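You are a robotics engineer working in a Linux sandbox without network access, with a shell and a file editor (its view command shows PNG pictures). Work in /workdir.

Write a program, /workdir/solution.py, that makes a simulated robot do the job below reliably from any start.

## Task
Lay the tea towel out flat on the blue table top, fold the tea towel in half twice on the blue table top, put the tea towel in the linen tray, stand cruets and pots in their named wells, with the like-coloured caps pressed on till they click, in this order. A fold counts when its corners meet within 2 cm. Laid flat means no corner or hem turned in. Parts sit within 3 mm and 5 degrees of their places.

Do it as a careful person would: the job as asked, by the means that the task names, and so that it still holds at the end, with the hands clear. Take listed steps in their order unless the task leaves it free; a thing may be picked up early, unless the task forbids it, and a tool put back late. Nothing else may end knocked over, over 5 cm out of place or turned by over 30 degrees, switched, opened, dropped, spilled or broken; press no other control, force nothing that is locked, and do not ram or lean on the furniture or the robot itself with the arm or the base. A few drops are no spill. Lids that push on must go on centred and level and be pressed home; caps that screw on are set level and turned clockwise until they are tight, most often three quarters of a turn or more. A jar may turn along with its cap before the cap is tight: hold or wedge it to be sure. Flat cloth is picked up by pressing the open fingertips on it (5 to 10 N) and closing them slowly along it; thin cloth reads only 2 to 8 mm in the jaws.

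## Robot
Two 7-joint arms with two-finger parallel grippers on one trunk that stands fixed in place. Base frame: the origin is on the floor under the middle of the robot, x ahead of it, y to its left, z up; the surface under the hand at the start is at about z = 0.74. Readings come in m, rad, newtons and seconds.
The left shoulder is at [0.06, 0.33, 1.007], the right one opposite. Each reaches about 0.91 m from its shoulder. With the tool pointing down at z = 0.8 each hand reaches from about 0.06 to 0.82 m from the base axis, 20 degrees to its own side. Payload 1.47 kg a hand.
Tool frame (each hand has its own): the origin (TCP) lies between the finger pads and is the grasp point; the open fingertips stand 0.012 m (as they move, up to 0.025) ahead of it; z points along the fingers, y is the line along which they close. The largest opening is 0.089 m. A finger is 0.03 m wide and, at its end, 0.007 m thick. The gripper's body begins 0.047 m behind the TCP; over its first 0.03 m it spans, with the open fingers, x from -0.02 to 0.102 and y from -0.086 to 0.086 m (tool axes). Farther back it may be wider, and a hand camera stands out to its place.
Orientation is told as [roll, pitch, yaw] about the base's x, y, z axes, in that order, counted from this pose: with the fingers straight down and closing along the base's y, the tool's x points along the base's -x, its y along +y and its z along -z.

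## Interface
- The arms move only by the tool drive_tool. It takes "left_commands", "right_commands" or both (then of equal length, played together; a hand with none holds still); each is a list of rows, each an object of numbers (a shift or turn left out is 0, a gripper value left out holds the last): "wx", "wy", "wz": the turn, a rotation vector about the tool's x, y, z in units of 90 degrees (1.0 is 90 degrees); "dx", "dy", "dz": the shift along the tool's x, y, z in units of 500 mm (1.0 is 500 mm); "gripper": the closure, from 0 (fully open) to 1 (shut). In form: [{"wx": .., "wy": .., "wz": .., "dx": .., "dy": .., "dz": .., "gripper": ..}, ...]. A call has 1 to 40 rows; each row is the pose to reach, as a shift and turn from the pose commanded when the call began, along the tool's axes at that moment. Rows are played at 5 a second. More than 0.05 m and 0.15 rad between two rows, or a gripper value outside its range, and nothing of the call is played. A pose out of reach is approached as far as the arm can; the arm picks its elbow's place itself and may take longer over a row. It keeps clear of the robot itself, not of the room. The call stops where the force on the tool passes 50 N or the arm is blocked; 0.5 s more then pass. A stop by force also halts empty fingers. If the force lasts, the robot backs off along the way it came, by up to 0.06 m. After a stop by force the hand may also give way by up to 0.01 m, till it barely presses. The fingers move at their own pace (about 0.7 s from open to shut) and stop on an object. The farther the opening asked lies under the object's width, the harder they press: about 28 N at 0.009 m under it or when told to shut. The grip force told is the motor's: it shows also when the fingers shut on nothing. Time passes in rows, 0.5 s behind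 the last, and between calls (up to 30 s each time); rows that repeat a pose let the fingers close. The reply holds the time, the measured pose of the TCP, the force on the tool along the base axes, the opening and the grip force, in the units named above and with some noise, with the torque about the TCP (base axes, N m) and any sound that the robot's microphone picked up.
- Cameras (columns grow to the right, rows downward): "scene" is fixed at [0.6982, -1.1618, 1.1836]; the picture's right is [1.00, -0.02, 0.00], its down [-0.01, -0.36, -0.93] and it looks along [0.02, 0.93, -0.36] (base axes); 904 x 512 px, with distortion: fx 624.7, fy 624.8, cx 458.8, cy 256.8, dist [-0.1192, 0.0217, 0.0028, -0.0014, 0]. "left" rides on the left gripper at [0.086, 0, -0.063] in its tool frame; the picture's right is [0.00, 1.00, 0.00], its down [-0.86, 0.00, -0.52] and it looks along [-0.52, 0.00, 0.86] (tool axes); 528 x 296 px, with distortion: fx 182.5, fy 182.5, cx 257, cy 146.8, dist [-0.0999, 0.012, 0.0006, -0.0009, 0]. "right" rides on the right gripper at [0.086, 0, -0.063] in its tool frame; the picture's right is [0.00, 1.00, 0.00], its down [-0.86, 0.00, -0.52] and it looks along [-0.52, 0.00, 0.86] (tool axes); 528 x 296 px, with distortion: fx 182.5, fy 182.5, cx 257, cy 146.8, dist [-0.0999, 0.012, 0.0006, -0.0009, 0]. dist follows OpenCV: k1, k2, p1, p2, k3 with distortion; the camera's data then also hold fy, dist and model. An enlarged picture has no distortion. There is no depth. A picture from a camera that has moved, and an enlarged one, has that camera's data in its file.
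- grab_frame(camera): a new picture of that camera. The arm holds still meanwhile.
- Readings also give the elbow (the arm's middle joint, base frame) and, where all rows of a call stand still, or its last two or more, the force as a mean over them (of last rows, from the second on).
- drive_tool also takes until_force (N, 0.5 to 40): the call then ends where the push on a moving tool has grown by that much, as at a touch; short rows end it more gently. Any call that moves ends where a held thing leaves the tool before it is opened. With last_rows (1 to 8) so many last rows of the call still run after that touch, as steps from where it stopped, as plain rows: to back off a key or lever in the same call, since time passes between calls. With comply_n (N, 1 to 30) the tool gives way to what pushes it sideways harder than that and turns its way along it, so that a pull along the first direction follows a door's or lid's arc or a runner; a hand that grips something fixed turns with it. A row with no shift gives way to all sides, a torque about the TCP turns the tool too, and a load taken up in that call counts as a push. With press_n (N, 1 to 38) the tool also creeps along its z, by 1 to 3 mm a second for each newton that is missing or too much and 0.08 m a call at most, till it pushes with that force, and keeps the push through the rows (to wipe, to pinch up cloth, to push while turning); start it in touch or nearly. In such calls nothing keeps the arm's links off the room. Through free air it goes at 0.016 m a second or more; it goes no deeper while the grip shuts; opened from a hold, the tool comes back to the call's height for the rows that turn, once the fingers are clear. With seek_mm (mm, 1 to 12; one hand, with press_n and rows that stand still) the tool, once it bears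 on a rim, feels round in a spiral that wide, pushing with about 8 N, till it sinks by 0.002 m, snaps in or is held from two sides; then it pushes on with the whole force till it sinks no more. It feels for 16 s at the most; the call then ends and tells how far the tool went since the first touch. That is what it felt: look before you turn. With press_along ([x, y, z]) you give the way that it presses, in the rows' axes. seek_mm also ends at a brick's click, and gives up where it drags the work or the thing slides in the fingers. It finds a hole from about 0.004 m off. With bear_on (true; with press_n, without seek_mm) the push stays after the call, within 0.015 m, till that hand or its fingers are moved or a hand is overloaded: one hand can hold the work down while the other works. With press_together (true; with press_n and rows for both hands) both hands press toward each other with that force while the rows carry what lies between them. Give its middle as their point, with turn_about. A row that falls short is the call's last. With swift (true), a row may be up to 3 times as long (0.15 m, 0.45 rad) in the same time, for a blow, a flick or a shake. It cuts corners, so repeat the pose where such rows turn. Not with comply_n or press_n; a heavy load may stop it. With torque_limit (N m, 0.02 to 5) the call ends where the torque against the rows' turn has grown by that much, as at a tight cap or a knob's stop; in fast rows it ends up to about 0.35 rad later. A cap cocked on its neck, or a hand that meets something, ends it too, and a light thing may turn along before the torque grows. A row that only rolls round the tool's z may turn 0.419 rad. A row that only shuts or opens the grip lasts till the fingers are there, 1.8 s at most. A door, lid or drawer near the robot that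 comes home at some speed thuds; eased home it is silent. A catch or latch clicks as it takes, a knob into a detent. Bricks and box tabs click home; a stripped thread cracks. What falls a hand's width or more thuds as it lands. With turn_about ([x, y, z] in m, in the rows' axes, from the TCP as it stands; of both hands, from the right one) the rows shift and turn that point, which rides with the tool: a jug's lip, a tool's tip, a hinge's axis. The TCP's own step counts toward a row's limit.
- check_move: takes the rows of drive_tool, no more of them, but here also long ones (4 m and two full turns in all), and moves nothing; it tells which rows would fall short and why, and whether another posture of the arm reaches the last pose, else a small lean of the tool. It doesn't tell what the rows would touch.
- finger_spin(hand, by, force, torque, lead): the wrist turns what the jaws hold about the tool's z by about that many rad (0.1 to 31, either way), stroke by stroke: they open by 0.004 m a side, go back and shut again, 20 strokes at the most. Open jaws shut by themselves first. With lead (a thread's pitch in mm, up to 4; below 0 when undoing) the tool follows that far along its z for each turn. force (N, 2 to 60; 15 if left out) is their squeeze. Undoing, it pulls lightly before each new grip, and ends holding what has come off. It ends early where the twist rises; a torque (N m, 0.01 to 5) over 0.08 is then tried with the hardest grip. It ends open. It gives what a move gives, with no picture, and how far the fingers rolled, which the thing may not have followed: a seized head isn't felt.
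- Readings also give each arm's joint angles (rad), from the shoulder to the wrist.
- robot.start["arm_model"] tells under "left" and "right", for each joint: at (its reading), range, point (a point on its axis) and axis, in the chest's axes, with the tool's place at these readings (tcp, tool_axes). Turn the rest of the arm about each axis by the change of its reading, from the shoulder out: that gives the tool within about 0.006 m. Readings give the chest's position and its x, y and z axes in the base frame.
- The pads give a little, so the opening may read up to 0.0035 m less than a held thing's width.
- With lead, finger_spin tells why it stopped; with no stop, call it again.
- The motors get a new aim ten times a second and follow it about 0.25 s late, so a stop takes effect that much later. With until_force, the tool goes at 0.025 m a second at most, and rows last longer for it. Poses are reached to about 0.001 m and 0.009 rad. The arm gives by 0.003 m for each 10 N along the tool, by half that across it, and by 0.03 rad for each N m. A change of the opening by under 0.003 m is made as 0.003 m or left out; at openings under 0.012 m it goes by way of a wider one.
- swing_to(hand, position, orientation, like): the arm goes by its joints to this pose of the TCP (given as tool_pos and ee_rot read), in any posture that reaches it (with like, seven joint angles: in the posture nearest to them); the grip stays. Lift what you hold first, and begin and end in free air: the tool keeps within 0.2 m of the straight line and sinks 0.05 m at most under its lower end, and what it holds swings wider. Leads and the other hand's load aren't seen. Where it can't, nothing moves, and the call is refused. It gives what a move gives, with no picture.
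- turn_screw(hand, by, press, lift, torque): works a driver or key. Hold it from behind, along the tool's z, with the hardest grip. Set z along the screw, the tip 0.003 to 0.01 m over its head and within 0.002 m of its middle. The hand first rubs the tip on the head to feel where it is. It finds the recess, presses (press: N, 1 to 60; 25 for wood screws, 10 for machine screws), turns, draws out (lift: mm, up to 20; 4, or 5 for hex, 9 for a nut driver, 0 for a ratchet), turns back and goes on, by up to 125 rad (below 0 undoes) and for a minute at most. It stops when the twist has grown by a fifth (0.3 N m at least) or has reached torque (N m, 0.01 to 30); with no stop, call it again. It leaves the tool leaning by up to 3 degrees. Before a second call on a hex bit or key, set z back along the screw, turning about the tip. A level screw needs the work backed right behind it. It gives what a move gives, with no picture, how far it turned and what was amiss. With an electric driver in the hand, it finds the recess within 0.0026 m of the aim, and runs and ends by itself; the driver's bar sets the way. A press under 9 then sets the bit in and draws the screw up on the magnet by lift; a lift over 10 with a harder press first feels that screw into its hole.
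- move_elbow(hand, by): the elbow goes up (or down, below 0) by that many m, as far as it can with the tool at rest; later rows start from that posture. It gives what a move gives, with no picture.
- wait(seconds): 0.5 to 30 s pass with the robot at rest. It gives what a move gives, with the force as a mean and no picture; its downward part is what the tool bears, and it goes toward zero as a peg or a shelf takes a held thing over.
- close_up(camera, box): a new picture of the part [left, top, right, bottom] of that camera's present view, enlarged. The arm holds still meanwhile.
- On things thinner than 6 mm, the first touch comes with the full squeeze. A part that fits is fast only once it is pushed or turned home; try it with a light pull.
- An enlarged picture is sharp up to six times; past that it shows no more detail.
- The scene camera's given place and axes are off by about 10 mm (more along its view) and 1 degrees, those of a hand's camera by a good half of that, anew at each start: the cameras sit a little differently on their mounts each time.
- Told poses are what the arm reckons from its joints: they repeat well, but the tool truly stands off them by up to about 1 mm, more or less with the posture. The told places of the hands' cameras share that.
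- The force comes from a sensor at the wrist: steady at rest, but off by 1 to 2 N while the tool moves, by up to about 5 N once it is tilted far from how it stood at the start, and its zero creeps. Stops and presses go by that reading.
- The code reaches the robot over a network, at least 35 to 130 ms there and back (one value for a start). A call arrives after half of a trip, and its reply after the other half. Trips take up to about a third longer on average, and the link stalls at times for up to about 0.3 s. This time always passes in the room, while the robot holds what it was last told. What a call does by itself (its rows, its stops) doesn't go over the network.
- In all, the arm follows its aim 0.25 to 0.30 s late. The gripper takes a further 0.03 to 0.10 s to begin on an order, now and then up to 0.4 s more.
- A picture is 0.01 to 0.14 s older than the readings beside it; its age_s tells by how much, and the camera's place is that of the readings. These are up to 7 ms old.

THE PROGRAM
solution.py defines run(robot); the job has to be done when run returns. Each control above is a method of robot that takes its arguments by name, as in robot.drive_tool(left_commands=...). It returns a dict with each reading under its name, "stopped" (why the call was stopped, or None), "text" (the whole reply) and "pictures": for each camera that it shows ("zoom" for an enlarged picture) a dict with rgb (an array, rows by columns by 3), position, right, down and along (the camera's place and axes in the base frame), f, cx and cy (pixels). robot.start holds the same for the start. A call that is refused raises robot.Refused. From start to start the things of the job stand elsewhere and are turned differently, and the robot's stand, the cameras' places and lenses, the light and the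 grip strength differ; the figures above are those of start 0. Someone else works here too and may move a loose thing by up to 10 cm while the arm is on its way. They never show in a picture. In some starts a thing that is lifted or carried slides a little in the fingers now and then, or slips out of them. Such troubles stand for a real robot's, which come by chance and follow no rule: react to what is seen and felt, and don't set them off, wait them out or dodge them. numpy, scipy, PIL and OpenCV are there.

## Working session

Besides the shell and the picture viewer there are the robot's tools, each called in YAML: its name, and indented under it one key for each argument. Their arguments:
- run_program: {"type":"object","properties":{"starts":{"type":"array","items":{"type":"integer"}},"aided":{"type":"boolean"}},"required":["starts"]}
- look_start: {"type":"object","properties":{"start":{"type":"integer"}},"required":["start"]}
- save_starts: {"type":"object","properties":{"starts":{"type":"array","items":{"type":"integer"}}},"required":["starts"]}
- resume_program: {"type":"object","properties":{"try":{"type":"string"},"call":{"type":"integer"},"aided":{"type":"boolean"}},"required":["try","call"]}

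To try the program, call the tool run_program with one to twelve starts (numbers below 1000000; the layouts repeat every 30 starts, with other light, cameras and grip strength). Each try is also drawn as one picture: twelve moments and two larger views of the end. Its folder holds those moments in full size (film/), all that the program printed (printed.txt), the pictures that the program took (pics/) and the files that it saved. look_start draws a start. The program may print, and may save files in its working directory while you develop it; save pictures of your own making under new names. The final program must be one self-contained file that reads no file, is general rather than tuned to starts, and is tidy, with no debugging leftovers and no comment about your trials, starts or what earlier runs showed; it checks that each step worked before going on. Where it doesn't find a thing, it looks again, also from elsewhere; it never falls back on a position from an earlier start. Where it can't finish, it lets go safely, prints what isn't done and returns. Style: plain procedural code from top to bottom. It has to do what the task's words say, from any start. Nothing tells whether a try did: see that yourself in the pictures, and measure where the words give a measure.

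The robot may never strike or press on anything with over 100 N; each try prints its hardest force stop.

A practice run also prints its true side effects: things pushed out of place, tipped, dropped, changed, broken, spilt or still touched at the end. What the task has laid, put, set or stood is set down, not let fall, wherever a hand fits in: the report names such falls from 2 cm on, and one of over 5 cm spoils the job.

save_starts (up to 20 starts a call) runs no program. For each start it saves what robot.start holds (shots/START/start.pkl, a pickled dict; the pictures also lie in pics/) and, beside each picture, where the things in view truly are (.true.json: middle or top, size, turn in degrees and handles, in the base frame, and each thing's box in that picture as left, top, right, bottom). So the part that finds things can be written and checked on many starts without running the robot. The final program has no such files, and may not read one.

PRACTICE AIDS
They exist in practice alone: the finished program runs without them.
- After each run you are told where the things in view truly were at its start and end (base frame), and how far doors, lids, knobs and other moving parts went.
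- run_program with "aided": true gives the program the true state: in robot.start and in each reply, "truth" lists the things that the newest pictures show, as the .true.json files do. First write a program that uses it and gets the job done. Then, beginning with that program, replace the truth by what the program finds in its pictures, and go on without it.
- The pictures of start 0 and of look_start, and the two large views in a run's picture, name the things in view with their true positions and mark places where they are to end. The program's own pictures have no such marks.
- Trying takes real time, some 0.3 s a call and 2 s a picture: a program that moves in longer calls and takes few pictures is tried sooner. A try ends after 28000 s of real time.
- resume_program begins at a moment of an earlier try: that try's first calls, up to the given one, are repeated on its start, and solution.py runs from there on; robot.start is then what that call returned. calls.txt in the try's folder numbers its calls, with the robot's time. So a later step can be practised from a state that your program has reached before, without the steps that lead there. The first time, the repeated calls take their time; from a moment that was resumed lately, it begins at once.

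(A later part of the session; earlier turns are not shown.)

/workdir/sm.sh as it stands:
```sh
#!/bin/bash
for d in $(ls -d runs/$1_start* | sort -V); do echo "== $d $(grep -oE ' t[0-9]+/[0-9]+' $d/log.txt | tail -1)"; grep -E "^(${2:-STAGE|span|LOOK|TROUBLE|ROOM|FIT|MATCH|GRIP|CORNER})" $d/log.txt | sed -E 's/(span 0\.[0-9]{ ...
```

run_program:
  starts: [5,18,12,29,7,19,8]
  aided: true

```text
start 5: the program ran to its end; ended at 93 s after 34 calls; force stops 0; side effects: none; picture: runs/059_start5/film.png
truly, at the start (base frame, m): tea towel middle [0.383, -0.003, 0.76], its own corners [[0.509, 0.019, 0.742], [0.419, 0.047, 0.741], [0.277, -0.126, 0.745], [0.336, -0.026, 0.758]], 20% lying open; blue table top top [0.58, 0.05, 0.74], turned 90.0 degrees; linen tray top [0.564, 0.334, 0.745], turned -156.0 degrees; wooden cruet stand middle [0.679, -0.36, 0.752], turned 118.0 degrees; oil cruet middle [0.326, -0.401, 0.791], turned 71.0 degrees; vinegar cruet middle [0.297, -0.152, 0.791], turned 153.0 degrees; salt pot middle [0.468, -0.351, 0.77], turned -114.0 degrees; pepper pot middle [0.517, -0.095, 0.77], turned -41.0 degrees; green cruet cap middle [0.491, -0.227, 0.75], turned 52.0 degrees; purple cruet cap middle [0.343, -0.222, 0.75], turned 53.0 degrees; linen tray middle [0.564, 0.334, 0.765], turned -156.0 degrees
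truly, at the end (base frame, m): tea towel middle [0.388, -0.003, 0.759], its own corners [[0.509, 0.019, 0.742], [0.419, 0.047, 0.741], [0.292, -0.128, 0.747], [0.368, -0.034, 0.765]], 20% lying open; blue table top top [0.58, 0.05, 0.74], turned 90.0 degrees; linen tray top [0.564, 0.334, 0.745], turned -156.0 degrees; wooden cruet stand middle [0.679, -0.36, 0.752], turned 118.0 degrees; oil cruet middle [0.326, -0.401, 0.791], turned 71.0 degrees; vinegar cruet middle [0.297, -0.152, 0.791], turned 153.0 degrees; salt pot middle [0.468, -0.351, 0.77], turned -114.0 degrees; pepper pot middle [0.517, -0.095, 0.77], turned -41.0 degrees; green cruet cap middle [0.491, -0.227, 0.75], turned 52.0 degrees; purple cruet cap middle [0.343, -0.222, 0.75], turned 53.0 degrees; red thumb nut middle [0.37, -0.59, 0.748], turned 90.0 degrees; red thumb nut middle [0.46, -0.59, 0.748], turned 90.0 degrees; linen tray middle [0.564, 0.334, 0.765], turned -156.0 degrees; silver trough middle [0.35, -0.653, 0.748], turned -90.0 degrees; silver trough middle [0.35, -0.719, 0.748], turned -90.0 degrees; silver trough middle [0.53, -0.653, 0.748], turned -90.0 degrees

start 18: the program ran to its end; ended at 97 s after 37 calls; force stops 0; side effects: pressed on wallx+ with the arm or base; picture: runs/059_start18/film.png
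truly, at the start (base frame, m): tea towel middle [0.498, -0.032, 0.761], its own corners [[0.629, 0.0, 0.741], [0.53, 0.008, 0.741], [0.385, -0.137, 0.741], [0.459, 0.01, 0.77]], 21% lying open; blue table top top [0.63, -0.05, 0.74], turned 90.0 degrees; linen tray top [0.474, 0.238, 0.745], turned -177.0 degrees; wooden cruet stand middle [0.65, -0.475, 0.752], turned 109.0 degrees; oil cruet middle [0.384, -0.455, 0.791], turned -162.0 degrees; vinegar cruet middle [0.516, -0.239, 0.791], turned 43.0 degrees; salt pot middle [0.337, -0.562, 0.77], turned 152.0 degrees; pepper pot middle [0.408, -0.354, 0.77], turned -80.0 degrees; green cruet cap middle [0.346, -0.201, 0.75], turned -87.0 degrees; purple cruet cap middle [0.432, -0.216, 0.75], turned 47.0 degrees; linen tray middle [0.474, 0.238, 0.765], turned -177.0 degrees; red thumb nut middle [0.51, -0.69, 0.748], turned 90.0 degrees; red thumb nut middle [0.42, -0.69, 0.748], turned 90.0 degrees
truly, at the end (base frame, m): tea towel middle [0.498, -0.033, 0.761], its own corners [[0.629, 0.0, 0.741], [0.53, 0.008, 0.741], [0.389, -0.141, 0.741], [0.455, 0.008, 0.771]], 21% lying open; blue table top top [0.63, -0.05, 0.74], turned 90.0 degrees; linen tray top [0.474, 0.238, 0.745], turned -177.0 degrees; wooden cruet stand middle [0.65, -0.475, 0.752], turned 109.0 degrees; oil cruet middle [0.384, -0.455, 0.791], turned -162.0 degrees; vinegar cruet middle [0.516, -0.239, 0.791], turned 43.0 degrees; salt pot middle [0.337, -0.562, 0.77], turned 152.0 degrees; pepper pot middle [0.408, -0.354, 0.77], turned -80.0 degrees; green cruet cap middle [0.346, -0.201, 0.75], turned -87.0 degrees; purple cruet cap middle [0.432, -0.216, 0.75], turned 47.0 degrees; linen tray middle [0.474, 0.238, 0.765], turned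 -177.0 degrees; red thumb nut middle [0.42, -0.69, 0.748], turned 90.0 degrees; red thumb nut middle [0.51, -0.69, 0.748], turned 90.0 degrees; silver trough middle [0.4, -0.753, 0.748], turned -90.0 degrees

start 12: the program ran to its end; ended at 108 s after 41 calls; force stops 0; side effects: none; picture: runs/059_start12/film.png
truly, at the start (base frame, m): tea towel middle [0.556, -0.058, 0.759], its own corners [[0.676, -0.079, 0.741], [0.598, -0.031, 0.741], [0.411, -0.123, 0.741], [0.451, -0.112, 0.741]], 19% lying open; blue table top top [0.68, -0.05, 0.74], turned 90.0 degrees; linen tray top [0.623, 0.226, 0.745], turned -155.0 degrees; wooden cruet stand middle [0.82, -0.466, 0.752], turned -88.0 degrees; oil cruet middle [0.548, -0.543, 0.791], turned 26.0 degrees; vinegar cruet middle [0.568, -0.238, 0.791], turned 173.0 degrees; salt pot middle [0.417, -0.557, 0.77], turned -13.0 degrees; pepper pot middle [0.376, -0.345, 0.77], turned -36.0 degrees; green cruet cap middle [0.637, -0.319, 0.75], turned 86.0 degrees; purple cruet cap middle [0.435, -0.344, 0.75], turned 64.0 degrees; linen tray middle [0.623, 0.226, 0.765], turned -155.0 degrees
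truly, at the end (base frame, m): tea towel middle [0.556, -0.058, 0.759], its own corners [[0.676, -0.079, 0.741], [0.598, -0.031, 0.741], [0.411, -0.123, 0.741], [0.452, -0.114, 0.741]], 19% lying open; blue table top top [0.68, -0.05, 0.74], turned 90.0 degrees; linen tray top [0.623, 0.226, 0.745], turned -155.0 degrees; wooden cruet stand middle [0.82, -0.466, 0.752], turned -88.0 degrees; oil cruet middle [0.548, -0.543, 0.791], turned 26.0 degrees; vinegar cruet middle [0.568, -0.238, 0.791], turned 173.0 degrees; salt pot middle [0.417, -0.557, 0.77], turned -13.0 degrees; pepper pot middle [0.376, -0.345, 0.77], turned -36.0 degrees; green cruet cap middle [0.637, -0.319, 0.75], turned 86.0 degrees; purple cruet cap middle [0.435, -0.344, 0.75], turned 64.0 degrees; red thumb nut middle [0.47, -0.69, 0.748], turned 90.0 degrees; linen tray middle [0.623, 0.226, 0.765], turned -155.0 degrees; silver trough middle [0.45, -0.753, 0.748], turned -90.0 degrees; red thumb nut middle [0.56, -0.69, 0.748], turned 90.0 degrees

start 29: the program ran to its end; ended at 113 s after 41 calls; force stops 0; side effects: none; picture: runs/059_start29/film.png
truly, at the start (base frame, m): tea towel middle [0.499, -0.068, 0.76], its own corners [[0.609, -0.026, 0.741], [0.517, -0.001, 0.741], [0.415, -0.192, 0.765], [0.416, -0.183, 0.749]], 21% lying open; blue table top top [0.68, -0.05, 0.74], turned 90.0 degrees; linen tray top [0.559, 0.203, 0.745], turned -152.0 degrees; wooden cruet stand middle [0.765, -0.285, 0.752], turned 178.0 degrees; oil cruet middle [0.47, -0.18, 0.791], turned 179.0 degrees; vinegar cruet middle [0.453, -0.252, 0.791], turned -74.0 degrees; salt pot middle [0.437, -0.474, 0.77], turned 144.0 degrees; pepper pot middle [0.421, -0.571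, 0.77], turned -100.0 degrees; green cruet cap middle [0.604, -0.396, 0.75], turned 166.0 degrees; purple cruet cap middle [0.62, -0.281, 0.75], turned 101.0 degrees; linen tray middle [0.559, 0.203, 0.765], turned -152.0 degrees
truly, at the end (base frame, m): tea towel middle [0.503, -0.068, 0.759], its own corners [[0.609, -0.026, 0.741], [0.517, -0.001, 0.741], [0.435, -0.198, 0.761], [0.43, -0.18, 0.743]], 20% lying open; blue table top top [0.68, -0.05, 0.74], turned 90.0 degrees; linen tray top [0.559, 0.203, 0.745], turned -152.0 degrees; wooden cruet stand middle [0.765, -0.285, 0.752], turned 178.0 degrees; oil cruet middle [0.47, -0.18, 0.791], turned 179.0 degrees; vinegar cruet middle [0.453, -0.252, 0.791], turned -74.0 degrees; salt pot middle [0.437, -0.474, 0.77], turned 144.0 degrees; pepper pot middle [0.421, -0.571, 0.77], turned -100.0 degrees; green cruet cap middle [0.604, -0.396, 0.75], turned 166.0 degrees; purple cruet cap middle [0.62, -0.281, 0.75], turned 101.0 degrees; linen tray middle [0.559, 0.203, 0.765], turned -152.0 degrees; red thumb nut middle [0.47, -0.69, 0.748], turned 90.0 degrees; silver trough middle [0.45, -0.753, 0.748], turned -90.0 degrees

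start 7: the program ran to its end; ended at 104 s after 41 calls; force stops 0; side effects: none; picture: runs/059_start7/film.png
truly, at the start (base frame, m): tea towel middle [0.634, 0.037, 0.758], its own corners [[0.765, 0.062, 0.741], [0.675, 0.086, 0.741], [0.514, -0.063, 0.777], [0.531, -0.071, 0.758]], 22% lying open; blue table top top [0.78, 0.05, 0.74], turned 90.0 degrees; linen tray top [0.695, 0.412, 0.745], turned -174.0 degrees; wooden cruet stand middle [0.734, -0.323, 0.752], turned -91.0 degrees; oil cruet middle [0.601, -0.362, 0.791], turned 176.0 degrees; vinegar cruet middle [0.496, -0.307, 0.791], turned 77.0 degrees; salt pot middle [0.538, -0.413, 0.77], turned -29.0 degrees; pepper pot middle [0.613, -0.167, 0.77], turned -3.0 degrees; green cruet cap middle [0.635, -0.446, 0.75], turned 177.0 degrees; purple cruet cap middle [0.73, -0.172, 0.75], turned 51.0 degrees; red thumb nut middle [0.57, -0.59, 0.748], turned 90.0 degrees; red thumb nut middle [0.66, -0.59, 0.748], turned 90.0 degrees; silver trough middle [0.55, -0.653, 0.748], turned -90.0 degrees
truly, at the end (base frame, m): tea towel middle [0.634, 0.036, 0.758], its own corners [[0.765, 0.062, 0.741], [0.675, 0.086, 0.741], [0.519, -0.066, 0.774], [0.533, -0.075, 0.746]], 22% lying open; blue table top top [0.78, 0.05, 0.74], turned 90.0 degrees; linen tray top [0.695, 0.412, 0.745], turned -174.0 degrees; wooden cruet stand middle [0.734, -0.323, 0.752], turned -91.0 degrees; oil cruet middle [0.601, -0.362, 0.791], turned 176.0 degrees; vinegar cruet middle [0.496, -0.307, 0.791], turned 77.0 degrees; salt pot middle [0.538, -0.413, 0.77], turned -29.0 degrees; pepper pot middle [0.613, -0.167, 0.77], turned -3.0 degrees; green cruet cap middle [0.635, -0.446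, 0.75], turned 177.0 degrees; purple cruet cap middle [0.73, -0.172, 0.75], turned 51.0 degrees; red thumb nut middle [0.57, -0.59, 0.748], turned 90.0 degrees; silver trough middle [0.55, -0.653, 0.748], turned -90.0 degrees

start 19: the program ran to its end; ended at 92 s after 37 calls; force stops 0; side effects: none; picture: runs/059_start19/film.png
truly, at the start (base frame, m): tea towel middle [0.576, -0.07, 0.759], its own corners [[0.671, -0.034, 0.741], [0.591, 0.004, 0.741], [0.494, -0.194, 0.765], [0.504, -0.034, 0.761]], 21% lying open; blue table top top [0.63, -0.05, 0.74], turned 90.0 degrees; linen tray top [0.529, 0.239, 0.745], turned 158.0 degrees; wooden cruet stand middle [0.692, -0.399, 0.752], turned -34.0 degrees; oil cruet middle [0.335, -0.339, 0.791], turned -148.0 degrees; vinegar cruet middle [0.535, -0.387, 0.791], turned 46.0 degrees; salt pot middle [0.433, -0.184, 0.77], turned -46.0 degrees; pepper pot middle [0.451, -0.396, 0.77], turned -7.0 degrees; green cruet cap middle [0.393, -0.523, 0.75], turned -48.0 degrees; purple cruet cap middle [0.545, -0.263, 0.75], turned -84.0 degrees; linen tray middle [0.529, 0.239, 0.765], turned 158.0 degrees
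truly, at the end (base frame, m): tea towel middle [0.576, -0.07, 0.759], its own corners [[0.671, -0.034, 0.741], [0.591, 0.004, 0.741], [0.494, -0.194, 0.765], [0.504, -0.034, 0.761]], 21% lying open; blue table top top [0.63, -0.05, 0.74], turned 90.0 degrees; linen tray top [0.529, 0.239, 0.745], turned 158.0 degrees; wooden cruet stand middle [0.692, -0.399, 0.752], turned -34.0 degrees; oil cruet middle [0.335, -0.339, 0.791], turned -148.0 degrees; vinegar cruet middle [0.535, -0.387, 0.791], turned 46.0 degrees; salt pot middle [0.433, -0.184, 0.77], turned -46.0 degrees; pepper pot middle [0.451, -0.396, 0.77], turned -7.0 degrees; green cruet cap middle [0.393, -0.523, 0.75], turned -48.0 degrees; purple cruet cap middle [0.545, -0.263, 0.75], turned -84.0 degrees; linen tray middle [0.529, 0.239, 0.765], turned 158.0 degrees; red thumb nut middle [0.42, -0.69, 0.748], turned 90.0 degrees; red thumb nut middle [0.51, -0.69, 0.748], turned 90.0 degrees; silver trough middle [0.4, -0.753, 0.748], turned -90.0 degrees

start 8: the program ran to its end; ended at 103 s after 41 calls; force stops 0; side effects: none; picture: runs/059_start8/film.png
truly, at the start (base frame, m): tea towel middle [0.497, 0.132, 0.762], its own corners [[0.614, 0.165, 0.743], [0.523, 0.195, 0.741], [0.409, 0.01, 0.746], [0.452, 0.121, 0.768]], 20% lying open; blue table top top [0.63, 0.1, 0.74], turned 90.0 degrees; linen tray top [0.471, 0.424, 0.745], turned -178.0 degrees; wooden cruet stand middle [0.759, -0.173, 0.752], turned 89.0 degrees; oil cruet middle [0.636, -0.116, 0.791], turned -167.0 degrees; vinegar cruet middle [0.4, -0.195, 0.791], turned 37.0 degrees; salt pot middle [0.449, -0.091, 0.77], turned 109.0 degrees; pepper pot middle [0.315, -0.258, 0.77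], turned -142.0 degrees; green cruet cap middle [0.677, -0.311, 0.75], turned -151.0 degrees; purple cruet cap middle [0.369, -0.371, 0.75], turned -51.0 degrees; red thumb nut middle [0.42, -0.54, 0.748], turned 90.0 degrees; linen tray middle [0.471, 0.424, 0.765], turned -178.0 degrees
truly, at the end (base frame, m): tea towel middle [0.497, 0.132, 0.762], its own corners [[0.614, 0.165, 0.743], [0.523, 0.195, 0.741], [0.409, 0.01, 0.746], [0.452, 0.121, 0.768]], 20% lying open; blue table top top [0.63, 0.1, 0.74], turned 90.0 degrees; linen tray top [0.471, 0.424, 0.745], turned -178.0 degrees; wooden cruet stand middle [0.759, -0.173, 0.752], turned 89.0 degrees; oil cruet middle [0.636, -0.116, 0.791], turned -167.0 degrees; vinegar cruet middle [0.4, -0.195, 0.791], turned 37.0 degrees; salt pot middle [0.449, -0.091, 0.77], turned 109.0 degrees; pepper pot middle [0.315, -0.258, 0.77], turned -142.0 degrees; green cruet cap middle [0.677, -0.311, 0.75], turned -151.0 degrees; purple cruet cap middle [0.369, -0.371, 0.75], turned -51.0 degrees; red thumb nut middle [0.42, -0.54, 0.748], turned 90.0 degrees; silver trough middle [0.4, -0.603, 0.748], turned -90.0 degrees; linen tray middle [0.471, 0.424, 0.765], turned -178.0 degrees; red thumb nut middle [0.51, -0.54, 0.748], turned 90.0 degrees; silver trough middle [0.4, -0.669, 0.748], turned -90.0 degrees; silver trough middle [0.4, -0.735, 0.748], turned -90.0 degrees
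```

```bash
cd /workdir; for s in 5 18 12 29 7 19 8; do echo "== $s"; grep -v -E 'swing<rest|GRIP|TRAY|set_gap|rise|scoop' runs/059_start$s/log.txt | sed -E 's/^[0-9]+ [a-z_<]* //; s/ ?t([0-9]+)\/[0-9]+/\1/; s/ g[0-9.]+\/[0-9]+//; s/ F\[[^]]*\]//; s/L\[[^]]*\]//' | cut -c1-150 | tr '\n' '|' | sed 's/CASE/\nCASE/g'; echo; done
```

```text
== 5

CASE [0, -0.5, 0, 2.1, 0, 1.4, 1.6]|22  E[123,328,1298] J[-50,11,109,106,-11,78,-29]|25  E[-72,279,1269] J[-14,-38,19,133,12,83,114]|28  E[46,305,1303] J[-20,-14,21,127,6,66,111]|30  E[116,333,1299] J[-22,1,21,120,-1,59,113]|32  E[181,359,1277] J[-21,15,19,114,-6,52,115]|34  E[264,383,1217] J[-18,35,14,100,-11,46,115]|
CASE [0.7, -0.5, -0.8, 2.1, 0, 1.4, 1.9]|53  E[123,328,1298] J[-50,11,109,106,-11,78,-28]|57  E[-45,412,1273] J[32,-36,-14,133,-9,82,136]|60  E[49,362,1303] J[30,-14,-26,127,-7,66,122]|62  E[115,330,1299] J[28,1,-30,120,0,59,112]|64  E[185,299,1275] J[26,17,-32,114,12,52,102]|66  E[273,291,1212] J[17,37,-26,100,21,48,94]|
CASE elbow|85  E[123,327,1298] J[-49,11,108,105,-11,78,-29]|86  E[123,327,1298] J[-49,11,108,105,-11,78,-29] !!left hand out of reach,approached as far as the arm can: row 1|89  E[43,527,1230] J[-104,49,142,131,-28,90,41] STOP stopped in row 14 (left hand): the arm was blocked (forearm on something outside); the com|TROUBLE stopped in row 14 (left hand): the arm was blocked (forearm on something outside); the commanded pose is now the measured one|
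== 18

CASE [0, -0.5, 0, 2.1, 0, 1.4, 1.6]|22  E[197,291,1268] J[-4,24,70,88,-22,84,-23]|25  E[-125,397,1230] J[21,-52,3,142,0,91,110] STOP stopped (left hand): the arm was blocked (forearm on something outside); the commanded pos|28  E[-35,357,1288] J[15,-30,-1,141,-1,68,107]|30  E[41,337,1304] J[14,-14,-3,136,-1,58,105]|32  E[116,321,1299] J[13,1,-4,131,0,48,102]|34  E[218,298,1257] J[13,23,-6,120,4,38,98]|
CASE [0.7, -0.5, -0.8, 2.1, 0, 1.4, 1.9]|52  E[198,290,1268] J[-4,24,70,88,-23,84,-23]|56  E[-47,412,1272] J[41,-37,8,127,-19,92,96] STOP stopped (left hand): the arm was blocked (forearm on something outside); the commanded pos|58  E[-54,403,1272] J[36,-37,9,129,-15,91,96] STOP stopped in row 3 (left hand): the arm was blocked (forearm on something outside); the comm|TROUBLE stopped in row 3 (left hand): the arm was blocked (forearm on something outside); the commanded pose is now the measured one|
CASE elbow|74  E[200,288,1266] J[-3,24,70,87,-23,84,-23]|76  E[158,266,1281] J[15,15,43,88,-10,81,-31] !!left hand out of reach,approached as far as the arm can: row 1|79  E[-156,302,1210] J[-4,-57,15,143,12,93,5]|83  E[-135,165,1159] J[-35,-68,28,141,27,102,76]|84  E[-154,332,1214] J[3,-56,11,143,9,92,103] !!left hand out of reach,approached as far as the arm can: row 1|87  E[-44,315,1285] J[-2,-30,13,141,7,68,100]|89  E[37,316,1303] J[-4,-14,14,136,4,58,100]|90  E[116,322,1299] J[-5,1,14,131,0,48,102]|93  E[222,330,1256] J[-4,23,11,120,-7,38,105]|
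== 12

CASE [0, -0.5, 0, 2.1, 0, 1.4, 1.6]|20  E[182,299,1277] J[-7,19,62,89,-17,82,-34]|25  E[10,295,1298] J[-9,-19,30,119,10,78,133]|28  E[120,318,1298] J[-14,2,29,112,-1,66,131]|29  E[181,335,1279] J[-14,15,27,105,-7,63,131]|31  E[237,347,1246] J[-12,27,23,98,-12,58,130]|33  E[306,356,1173] J[-10,46,19,82,-17,55,129]|
CASE [0.7, -0.5, -0.8, 2.1, 0, 1.4, 1.9]|52  E[182,300,1277] J[-8,19,62,89,-17,82,-34]|56  E[38,355,1303] J[36,-16,-8,119,-2,77,144]|59  E[118,312,1298] J[29,2,-14,112,1,66,130]|61  E[174,293,1279] J[25,14,-16,104,4,63,122]|63  E[227,281,1248] J[21,26,-16,98,8,57,118]|65  E[300,282,1177] J[14,45,-14,83,12,53,112]|
CASE elbow|84  E[182,300,1277] J[-8,19,63,90,-17,82,-34]|85  E[165,286,1282] J[2,14,49,90,-11,81,-38] !!left hand out of reach,approached as far as the arm can: row 1|88  E[7,288,1297] J[-13,-20,33,119,11,78,17]|93  E[-2,238,1283] J[-35,-27,50,118,21,81,123]|94  E[10,284,1297] J[-16,-20,36,118,12,79,131] !!left hand out of reach,approached as far as the arm can: row 1|97  E[120,319,1298] J[-21,2,36,112,-2,66,131]|98  E[184,343,1277] J[-20,16,33,104,-9,63,132]|100  E[239,358,1243] J[-17,28,29,97,-15,58,132]|103  E[305,367,1172] J[-14,47,24,83,-21,54,131]|
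== 29

CASE [0, -0.5, 0, 2.1, 0, 1.4, 1.6]|21  E[237,247,1232] J[12,35,60,70,-30,91,-23]|25  E[-42,275,1281] J[-12,-30,37,124,18,82,136]|28  E[59,293,1302] J[-21,-11,40,123,8,66,133]|30  E[124,322,1297] J[-23,3,39,118,-2,59,135]|32  E[191,349,1274] J[-21,17,35,113,-12,53,138]|34  E[269,372,1215] J[-18,36,28,102,-23,47,139]|
CASE [0.7, -0.5, -0.8, 2.1, 0, 1.4, 1.9]|55  E[237,246,1231] J[12,35,60,70,-30,91,-24]|60  E[8,370,1297] J[37,-23,-1,125,-1,78,154]|63  E[73,331,1304] J[30,-8,-8,123,-1,65,140]|65  E[123,311,1297] J[26,3,-11,118,1,59,132]|67  E[178,293,1278] J[23,14,-12,114,4,52,126]|69  E[258,275,1222] J[19,34,-14,103,12,45,117]|
CASE elbow|88  E[235,248,1233] J[12,35,60,71,-29,90,-24]|90  E[205,233,1248] J[23,28,39,71,-17,87,-30] !!left hand out of reach,approached as far as the arm can: row 1|93  E[-26,313,1291] J[4,-26,25,125,11,79,25]|97  E[-51,246,1270] J[-22,-34,44,123,23,84,131]|99  E[-16,331,1295] J[13,-24,18,125,7,79,147] !!left hand out of reach,approached as far as the arm can: row 1|102  E[66,316,1304] J[6,-8,14,123,2,65,137]|104  E[125,316,1297] J[3,3,12,118,-1,59,133]|106  E[183,317,1278] J[2,14,10,114,-3,52,131]|108  E[263,322,1224] J[1,33,6,103,-5,45,127]|
== 7

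CASE [0, -0.5, 0, 2.1, 0, 1.4, 1.6]|21  E[253,285,1229] J[0,36,58,68,-29,91,-38]|24  E[51,346,1304] J[7,-12,-16,114,-3,77,88]|27  E[182,335,1278] J[5,14,-17,97,4,70,83]|29  E[247,337,1239] J[2,29,-16,83,8,69,81]|31  E[300,344,1182] J[0,44,-14,69,11,69,82]|33  E[336,349,1117] J[-2,58,-12,62,13,51,81]|
CASE [0.7, -0.5, -0.8, 2.1, 0, 1.4, 1.9]|50  E[253,285,1229] J[0,36,58,68,-29,91,-39]|54  E[47,389,1298] J[40,-17,-45,114,-12,78,96]|57  E[192,291,1271] J[34,20,-51,97,16,71,75]|58  E[261,287,1223] J[22,36,-45,82,26,73,72]|60  E[310,302,1165] J[14,50,-39,67,30,73,72]|63  E[341,313,1103] J[9,63,-34,61,36,55,71]|
CASE elbow|80  E[253,286,1230] J[0,36,58,68,-29,91,-38]|82  E[228,264,1244] J[11,29,36,69,-16,87,-45] !!left hand out of reach,approached as far as the arm can: row 1|85  E[56,318,1304] J[-23,-12,10,115,2,77,-13]|89  E[59,312,1304] J[-30,-12,17,114,3,77,82]|90  E[59,312,1304] J[-30,-12,17,114,3,77,82] !!left hand out of reach,approached as far as the arm can: row 1|92  E[175,372,1278] J[-29,14,22,97,-6,70,90]|94  E[238,391,1238] J[-24,30,20,83,-11,69,93]|96  E[292,398,1181] J[-20,44,17,69,-13,69,93]|98  E[328,403,1114] J[-18,59,17,61,-17,52,95]|
== 19

CASE [0, -0.5, 0, 2.1, 0, 1.4, 1.6]|21  E[188,304,1275] J[-11,21,75,92,-21,83,-25]|23  E[-90,381,1259] J[15,-42,-12,137,-8,84,75]|26  E[30,350,1303] J[17,-17,-11,131,-4,66,76]|28  E[103,326,1301] J[18,-2,-11,123,-1,59,76]|30  E[169,303,1283] J[18,12,-10,117,2,51,75]|32  E[254,272,1225] J[19,33,-10,104,8,44,73]|
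CASE [0.7, -0.5, -0.8, 2.1, 0, 1.4, 1.9]|50  E[185,306,1276] J[-13,21,76,93,-20,82,-25]|52  E[-46,398,1277] J[30,-35,-8,128,-20,87,68] STOP stopped (left hand): the arm was blocked (forearm on something outside); the commanded pos|54  E[-51,387,1277] J[25,-35,-6,129,-18,86,66] STOP stopped in row 3 (left hand): the arm was blocked; the commanded pose is now the measured |TROUBLE stopped in row 3 (left hand): the arm was blocked; the commanded pose is now the measured one|
CASE elbow|70  E[188,306,1275] J[-12,22,76,92,-21,83,-25]|72  E[134,272,1290] J[21,9,33,93,-5,79,-36] !!left hand out of reach,approached as far as the arm can: row 1|75  E[-93,305,1261] J[-8,-41,4,137,3,84,-5]|78  E[-80,246,1256] J[-26,-43,16,137,11,85,53]|79  E[-87,278,1261] J[-16,-41,10,137,6,84,58] !!left hand out of reach,approached as far as the arm can: row 1|82  E[27,302,1301] J[-16,-17,19,131,6,66,68]|84  E[101,320,1302] J[-16,-2,23,123,1,59,75]|86  E[174,336,1282] J[-13,13,23,117,-6,51,81]|88  E[266,333,1222] J[-6,34,18,103,-14,45,88]|
== 8

CASE [0, -0.5, 0, 2.1, 0, 1.4, 1.6]|21  E[157,358,1287] J[-47,20,103,105,-19,80,-29]|24  E[-133,270,1226] J[-19,-53,-6,143,-5,90,69]|27  E[-28,308,1291] J[-16,-28,-3,140,-2,67,74]|28  E[47,328,1304] J[-15,-13,-2,134,-1,58,76]|30  E[121,346,1298] J[-14,2,-1,130,0,48,77]|32  E[221,366,1254] J[-12,24,-1,118,0,38,78]|
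CASE [0.7, -0.5, -0.8, 2.1, 0, 1.4, 1.9]|50  E[156,354,1288] J[-45,19,101,104,-19,81,-30]|54  E[-158,414,1191] J[16,-61,-25,141,-21,96,92]|57  E[-52,422,1267] J[27,-37,-38,139,-23,73,94]|59  E[30,395,1296] J[33,-19,-47,134,-16,60,88]|60  E[124,334,1298] J[37,3,-53,130,4,48,74]|63  E[243,280,1237] J[26,31,-42,116,30,43,58]|
CASE elbow|81  E[156,355,1288] J[-46,19,102,104,-19,80,-30]|82  E[137,342,1294] J[-50,14,103,105,-14,79,-34] !!left hand out of reach,approached as far as the arm can: row 1|85  E[-103,555,1114] J[-132,77,147,138,-35,112,25]|89  E[-146,476,1165] J[-150,67,150,140,-28,102,103]|90  E[-158,383,1203] J[-171,58,159,142,-18,95,88] !!left hand out of reach,approached as far as the arm can: row 1|93  E[-52,482,1237] J[-138,46,132,138,-33,78,103]|95  E[20,463,1270] J[-126,31,117,133,-31,66,100]|97  E[100,441,1280] J[-96,20,85,128,-26,53,96]|99  E[192,493,1219] J[-63,38,53,115,-41,48,107]|
```

```bash
cd /workdir && wc -l src/*.py && cat src/45_fold.py
```

```text
   284 src/10_core.py
   103 src/20_see.py
   303 src/30_find.py
   101 src/35_survey.py
   484 src/40_cloth.py
   215 src/45_fold.py
   410 src/50_items.py
    33 src/60_run.py
    68 src/80_dev.py
    55 src/90_exp.py
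    20 src/91_res.py
    17 src/93_slip.py
    28 src/94_probe.py
  2121 total
# ---------------------------------------------------------------- the towel: folding it and putting it away

HALVED = np.array([TOWEL_LENGTH / 2, TOWEL_WIDTH])
QUARTERED = np.array([TOWEL_WIDTH / 2, TOWEL_LENGTH / 2])
OVERHANG = 0.012
HEM_HELD, HEM_SPAN = 0.018, 0.154
SCOOP_LEAN = 18
SCOOP_WAY = [(-0.008, -0.022), (-0.003, -0.02), (-0.0015, -0.014), (-0.001, -0.005), (0.001, 0.003), (0.005, 0.01), (0.011, 0.017)]
SCOOP_POSTURE = [-0.7, -0.3, 1.75, 2.6, 0.0, 0.3, 2.4]
CROSS_POSTURE = [-0.9, -0.2, 0.0, 1.9, 0.0, 1.2, 0.7]


def fold_by_middle(outline):
    """Pinch the flat towel across its middle, lift it so that its halves hang together, and lay it down again."""
    half, span, yaw = TOWEL_LENGTH / 2, TOWEL_WIDTH - 0.07, state["bay"][1]
    left, right = [np.mean([corner_toward(outline, yaw + angle * SIDE[hand])[0] for angle in (45, 135)], axis=0) for hand in HANDS]
    place = (left + right) / 2 + 0.001 * heading(yaw), bearing(left - right) - 90
    if pinch({hand: (spot(place, 0, SIDE[hand] * span / 2), place[1] + 90 * SIDE[hand]) for hand in HANDS}, 0.044, 8):
        raise Trouble("the towel's middle could not be pinched")
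    print("GRIP", [gap_of(hand) for hand in HANDS])  #dev
    span = distance(tip_of("left"), tip_of("right")) - 0.003
    trail(span, [(-half / 4, half + 0.015)], place=place, step=0.03)
    edge, azimuths = along_bay(state["table"][0][0]), {hand: yaw + 90 * SIDE[hand] for hand in HANDS}
    trail(span, [(edge - 0.05, half + 0.015), (edge - 0.05, half - 0.06)], azimuths, step=0.04)
    trail(span, [(half - 0.08, 0.05), (half - 0.01, 0.012)], azimuths, step=0.025)
    open_ahead(HANDS, 0.05 * heading(yaw), 0.06)


def drag(ways):
    """Move the folded towel under shut fingertips; `ways` lists their (point, azimuth), row by row, for each hand."""
    fly({hand: touch_pose(hand, *way[0], 0.04) for hand, way in ways.items()}, gap=0.0)
    travel({hand: [touch_pose(hand, *way[0], 0.005)] for hand, way in ways.items()}, step=0.02)
    play({hand: [(touch_pose(hand, *station, 0.005 + 0.0001 * (i % 2)), None) for i, station in enumerate(way[:1] * 6 + way + way[-1:])]
          for hand, way in ways.items()}, press_n=4)
    rise(ways, SAFE_HEIGHT)


def roomy_centre(ahead, wish, points):
    """The centre this far ahead, and as near `wish` aside as may be, about which these points stay clear of everything."""
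    return max((np.array([ahead, aside]) for aside in np.arange(-0.2, 0.15, 0.005)),
               key=lambda centre: min(room_for(points + [*centre, 0], []), 0.015) - 0.05 * abs(centre[1] - wish))


def give_quarter_turn(outline, turn):
    """Turn the folded towel to the left (1) or to the right (-1), and bring it near the table's edge; gives its new outline."""
    place, size = place_of(quad_of(outline))
    size, ahead = size[::-1], state["table"][0][0] + size[1] / 2 + 0.025
    swept = [above((along, across), height) for along in np.linspace(-size[0] / 2 - 0.04, size[0] / 2, 12)
             for across, height in ((size[1] / 2, 0), (-size[1] / 2, 0), (-0.2, 0.085))]
    places = np.array([(*place[0], place[1] - 90 * turn),
                       (*roomy_centre(ahead, place[0][1], ring(np.zeros(2), np.hypot(*size) / 2)), 3 * turn),
                       (*roomy_centre(ahead, 0, np.array(swept)), 3 * turn)])
    marks = np.cumsum([0] + [max(distance(a, b) / 0.012, abs(b[2] - a[2]) / 4.3, 1) for a, b in zip(places, places[1:])])
    way = np.array([np.interp(np.linspace(0, marks[-1], min(33, 3 + int(marks[-1]))), marks, values) for values in places.T]).T
    drag({hand: [(spot((station[:2], station[2]), turn * SIDE[hand] * (0.05 - size[0] / 2), SIDE[hand] * (size[1] / 2 - 0.04)),
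                  station[2] + 30 * turn + 40 * SIDE[hand]) for station in way] for hand in HANDS})
    return look_down_on(places[-1, :2], size[0] / 2 + 0.1)


def reach_of(outline, aside):
    """How far ahead the cloth begins and ends on a line this far aside."""
    ahead = outline[np.abs(outline[:, 1] - aside) < 0.015, 0]
    if len(ahead) == 0:
        raise Trouble("the towel is not where it was slid")
    return np.array([ahead.min(), ahead.max()])


def pull_over_edge(outline, offsets):
    """Draw the towel back till its near side overhangs the edge, each hand this far from that side's middle; gives its corners."""
    quad = quad_of(outline)
    lengths = {hand: np.ptp(reach_of(outline, quad[:2, 1].mean() + offset)) for hand, offset in offsets.items()}
    asides = {hand: quad[:2, 1].mean() + offset for hand, offset in offsets.items()}
    hems = {hand: reach_of(outline, aside)[0] for hand, aside in asides.items()}
    for attempt in range(3):
        goal = state["table"][0][0] - OVERHANG
        rows = min(33, 3 + int(max(abs(hem - goal) for hem in hems.values()) / 0.01))
        drag({hand: [(np.array([ahead + 0.05, asides[hand]]), 90 * SIDE[hand]) for ahead in np.linspace(hem, goal, rows)]
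              for hand, hem in hems.items()})
        length = max(lengths.values())
        outline = look_down_on(np.array([goal + length / 2 + 0.02, quad[:2, 1].mean()]), length / 2 + 0.1)
        quad = quad_of(outline)
        asides = {hand: quad[:2, 1].mean() + offset for hand, offset in offsets.items()}
        hems = {hand: reach_of(outline, aside)[1] - lengths[hand] for hand, aside in asides.items()}
        print("OVERHANG", [round(1000 * (state["table"][0][0] - hem), 1) for hem in hems.values()], lengths, asides, state["table"][0][0]); mismatch()  #dev
        if all(abs(hem - goal) < 0.0085 + 0.002 * attempt for hem in hems.values()):
            return quad
    raise Trouble("the towel could not be drawn over the table's edge")


def hem_pose(hand, tip, azimuth, slant, tilt=0):
    """The pose for a hem that lies across, leaning to the left by `slant`, and forward by `tilt` or as far as the reach asks."""
    axes = lean(tilt, 0) @ lean(slant, 90) @ attitude(azimuth)
    pose = tip - FINGERTIP * axes[:, 2], axes
    return hem_pose(hand, tip, azimuth, slant, tilt + 2) if too_far(hand, pose, 0.595) and tilt < 40 else pose


def scoop(grips, slant=0.0):
    """Raise the overhanging side on one finger of each hand, at its (aside, azimuth), and close the jaws on all the layers."""
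    wide = 0.088

    def pose(hand, ahead, height, gap=wide):
        """With the lower fingertip at this height, and this far ahead of the table's edge."""
        aside, azimuth = grips[hand]
        position, axes = hem_pose(hand, above((state["table"][0][0] + ahead, aside), height), azimuth, slant, SCOOP_LEAN)
        return position + axes @ [0, np.sign(azimuth) * gap / 2, 0.013 * (gap / FULL_GAP) ** 3.8], axes

    for hand in grips:
        swing(hand, pose(hand, 0, 0.15), SCOOP_POSTURE if len(grips) == 2 else CROSS_POSTURE)
    travel({hand: [pose(hand, -OVERHANG - 0.012, 0.01), pose(hand, -OVERHANG - 0.01, -0.021)] for hand in grips}, step=0.03, gap=wide)
    way = [(*station, wide) for station in SCOOP_WAY] + [(SCOOP_WAY[-1][0], 0.018, gap) for gap in np.linspace(wide, 0, 18)]
    play({hand: [(pose(hand, *station), station[2]) for station in way] for hand in grips})
    set_gap(list(grips), 0.0)
    print("GRIP", [gap_of(hand) for hand in grips]); peek([state["table"][0][0] + 0.03, min(grips.values())[0] - 0.03], 50)  #dev
    check_holds(*grips)


def far_corner(hand, expected):
    """Where the far corner on a hand's side lies, now that the towel has been stirred."""
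    picture = enlargement(hand, ring(expected, 0.08))
    DEV["shots"].append(dict(picture, tag="arc", truth=DEV["truth"]))  #dev
    corner = corner_toward(towel_outline(picture, expected, 0.1), 45 * SIDE[hand])[0]
    print("FAR", hand, np.round(1000 * (corner - expected), 1))  #dev
    return corner if distance(corner, expected) < 0.03 else expected


def fold_by_hem(quad):
    """Take the halved towel by its overhanging side and lay that on its far side.

    Off the middle of the table the hands lean sideways, or the nearer arm would meet its own shoulder."""
    middle = quad[:2, 1].mean() - np.clip(quad[:2, 1].mean(), -0.012, 0.012)

    def lead(origin, stations, step):
        travel({hand: [hem_pose(hand, spot(origin, along, SIDE[hand] * HEM_SPAN / 2, height), 90 * SIDE[hand], 100 * middle)
                       for along, height in stations] for hand in HANDS}, step=step)
        check_holds(*HANDS)

    scoop({hand: (middle + SIDE[hand] * HEM_SPAN / 2, 90 * SIDE[hand]) for hand in HANDS}, 100 * middle)
    lead((np.array([state["table"][0][0], middle]), place_of(quad)[0][1]), [(0.07, 0.083), (0.14, 0.13)], 0.025)
    left, right = far_corner("left", quad[3]), far_corner("right", quad[2])
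    yaw = bearing(left - right) - 90
    print("AIM", yaw, middle - quad[1, 1])  #dev
    lead((spot((right, yaw), -HEM_HELD, middle - quad[1, 1])[:2], yaw), [(-0.078, 0.097), (-0.03, 0.052), (-0.007, 0.02)], 0.02)
    peek(right - [0.07, 0], 70)  #dev
    open_ahead(HANDS, 0.05 * heading(yaw), 0.04)


def put_in_tray(quad):
    """Take the packet by its overhanging hems, turn it about, and draw it over the rim into the tray."""
    offset, length = -0.022, QUARTERED[1] - HEM_HELD
    grip = np.array([state["table"][0][0], quad[:2, 1].mean() + offset]), place_of(quad)[0][1]

    def lead(stations, step):
        rim = spot(state["tray"], -TRAY_SIZE[0] / 2, -offset)[:2], state["tray"][1]
        carry({"left": [(spot(rim, along, 0, height), rim[1] + 90) for along, height in stations]}, step=step)
        check_holds("left")

    scoop({"left": (grip[0][1], -90)})
    carry({"left": [(spot(grip, share * length / 2, 0, share * (length + 0.07)), -90) for share in (0.4, 1)]}, step=0.03)
    lead([(-0.06, length + 0.07)], 0.035)
    seen = find_tray([snapshot("left")])
    print("TRAY", state["tray"], seen)  #dev
    if seen and distance(seen[0], state["tray"][0]) > 0.035:
        state["tray"] = seen
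    lead([(length - outside) * heading(slope) + [0, TRAY_HEIGHT]
          for slope, outside in ((110, 0.04), (70, 0.04), (45, 0.04), (20, 0.028), (2, 0.004))] + [(length + 0.031, 0.022)], 0.022)
    peek(state["tray"][0], 90)  #dev
    open_ahead(["left"], 0.022 * heading(state["tray"][1]), 0.03)


def confirm_in_tray():
    locate_tray()
    picture = enlargement("left", ring(state["tray"][0], 0.22))
    DEV["shots"].append(dict(picture, tag="tray", truth=DEV["truth"]))  #dev
    outline = towel_outline(picture, state["tray"][0], 0.3)
    print("TRAY", state["tray"], clear_of(outline, state["tray"], TRAY_SIZE).max())  #dev
    if clear_of(outline, state["tray"], TRAY_SIZE).max() > 0:
        raise Trouble("the towel is not wholly in the tray")
    confirm(outline, QUARTERED, 0.018, 0.018, "the towel has come undone in the tray")


def put_towel_away(outline):
    """Spread the towel, fold it twice and lay it in the tray; where a step fails, begin again."""
    for attempt in range(8):
        try:
            if attempt:
                outline = regain_towel()
            print("STAGE flatten")  #dev
            spread_towel(HANDS[1 - attempt % 2], outline)
            outline = look_down_on(bay(0.24, 0), 0.33)
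            confirm(outline, (TOWEL_LENGTH, TOWEL_WIDTH), 0.025, 0.024, "the towel does not lie flat")
            print("STAGE fold1")  #dev
            fold_by_middle(outline)
            outline = look_down_on(bay(0.14, 0), 0.26)
            confirm(outline, HALVED, (0.008, 0.011), 0.018, "the corners of the first fold do not meet")
            print("STAGE fold2")  #dev
            sides = {hand: SIDE[hand] * HEM_SPAN / 2 for hand in HANDS}
            quad = pull_over_edge(give_quarter_turn(outline, 1), sides)
            fold_by_hem(quad)
            outline = look_down_on(quad.mean(axis=0) + [0.07, 0], 0.22)
            confirm(outline, QUARTERED, (0.011, 0.015), 0.016, "the corners of the second fold do not meet")
            print("STAGE tray")  #dev
            outline = give_quarter_turn(outline, -1)
            rest("right")
            locate_tray()
            quad = pull_over_edge(outline, {"left": -0.015})
            rest("right")
            put_in_tray(quad)
            return confirm_in_tray()
        except Trouble as trouble:
            print(f"Beginning the towel again: {trouble}.")
            peek()  #dev
            if time.time() - DEV["t0"] > DEV.get("limit", 1e9): raise Trouble("late")  #dev
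    raise Trouble("the towel could not be folded and put away")
```

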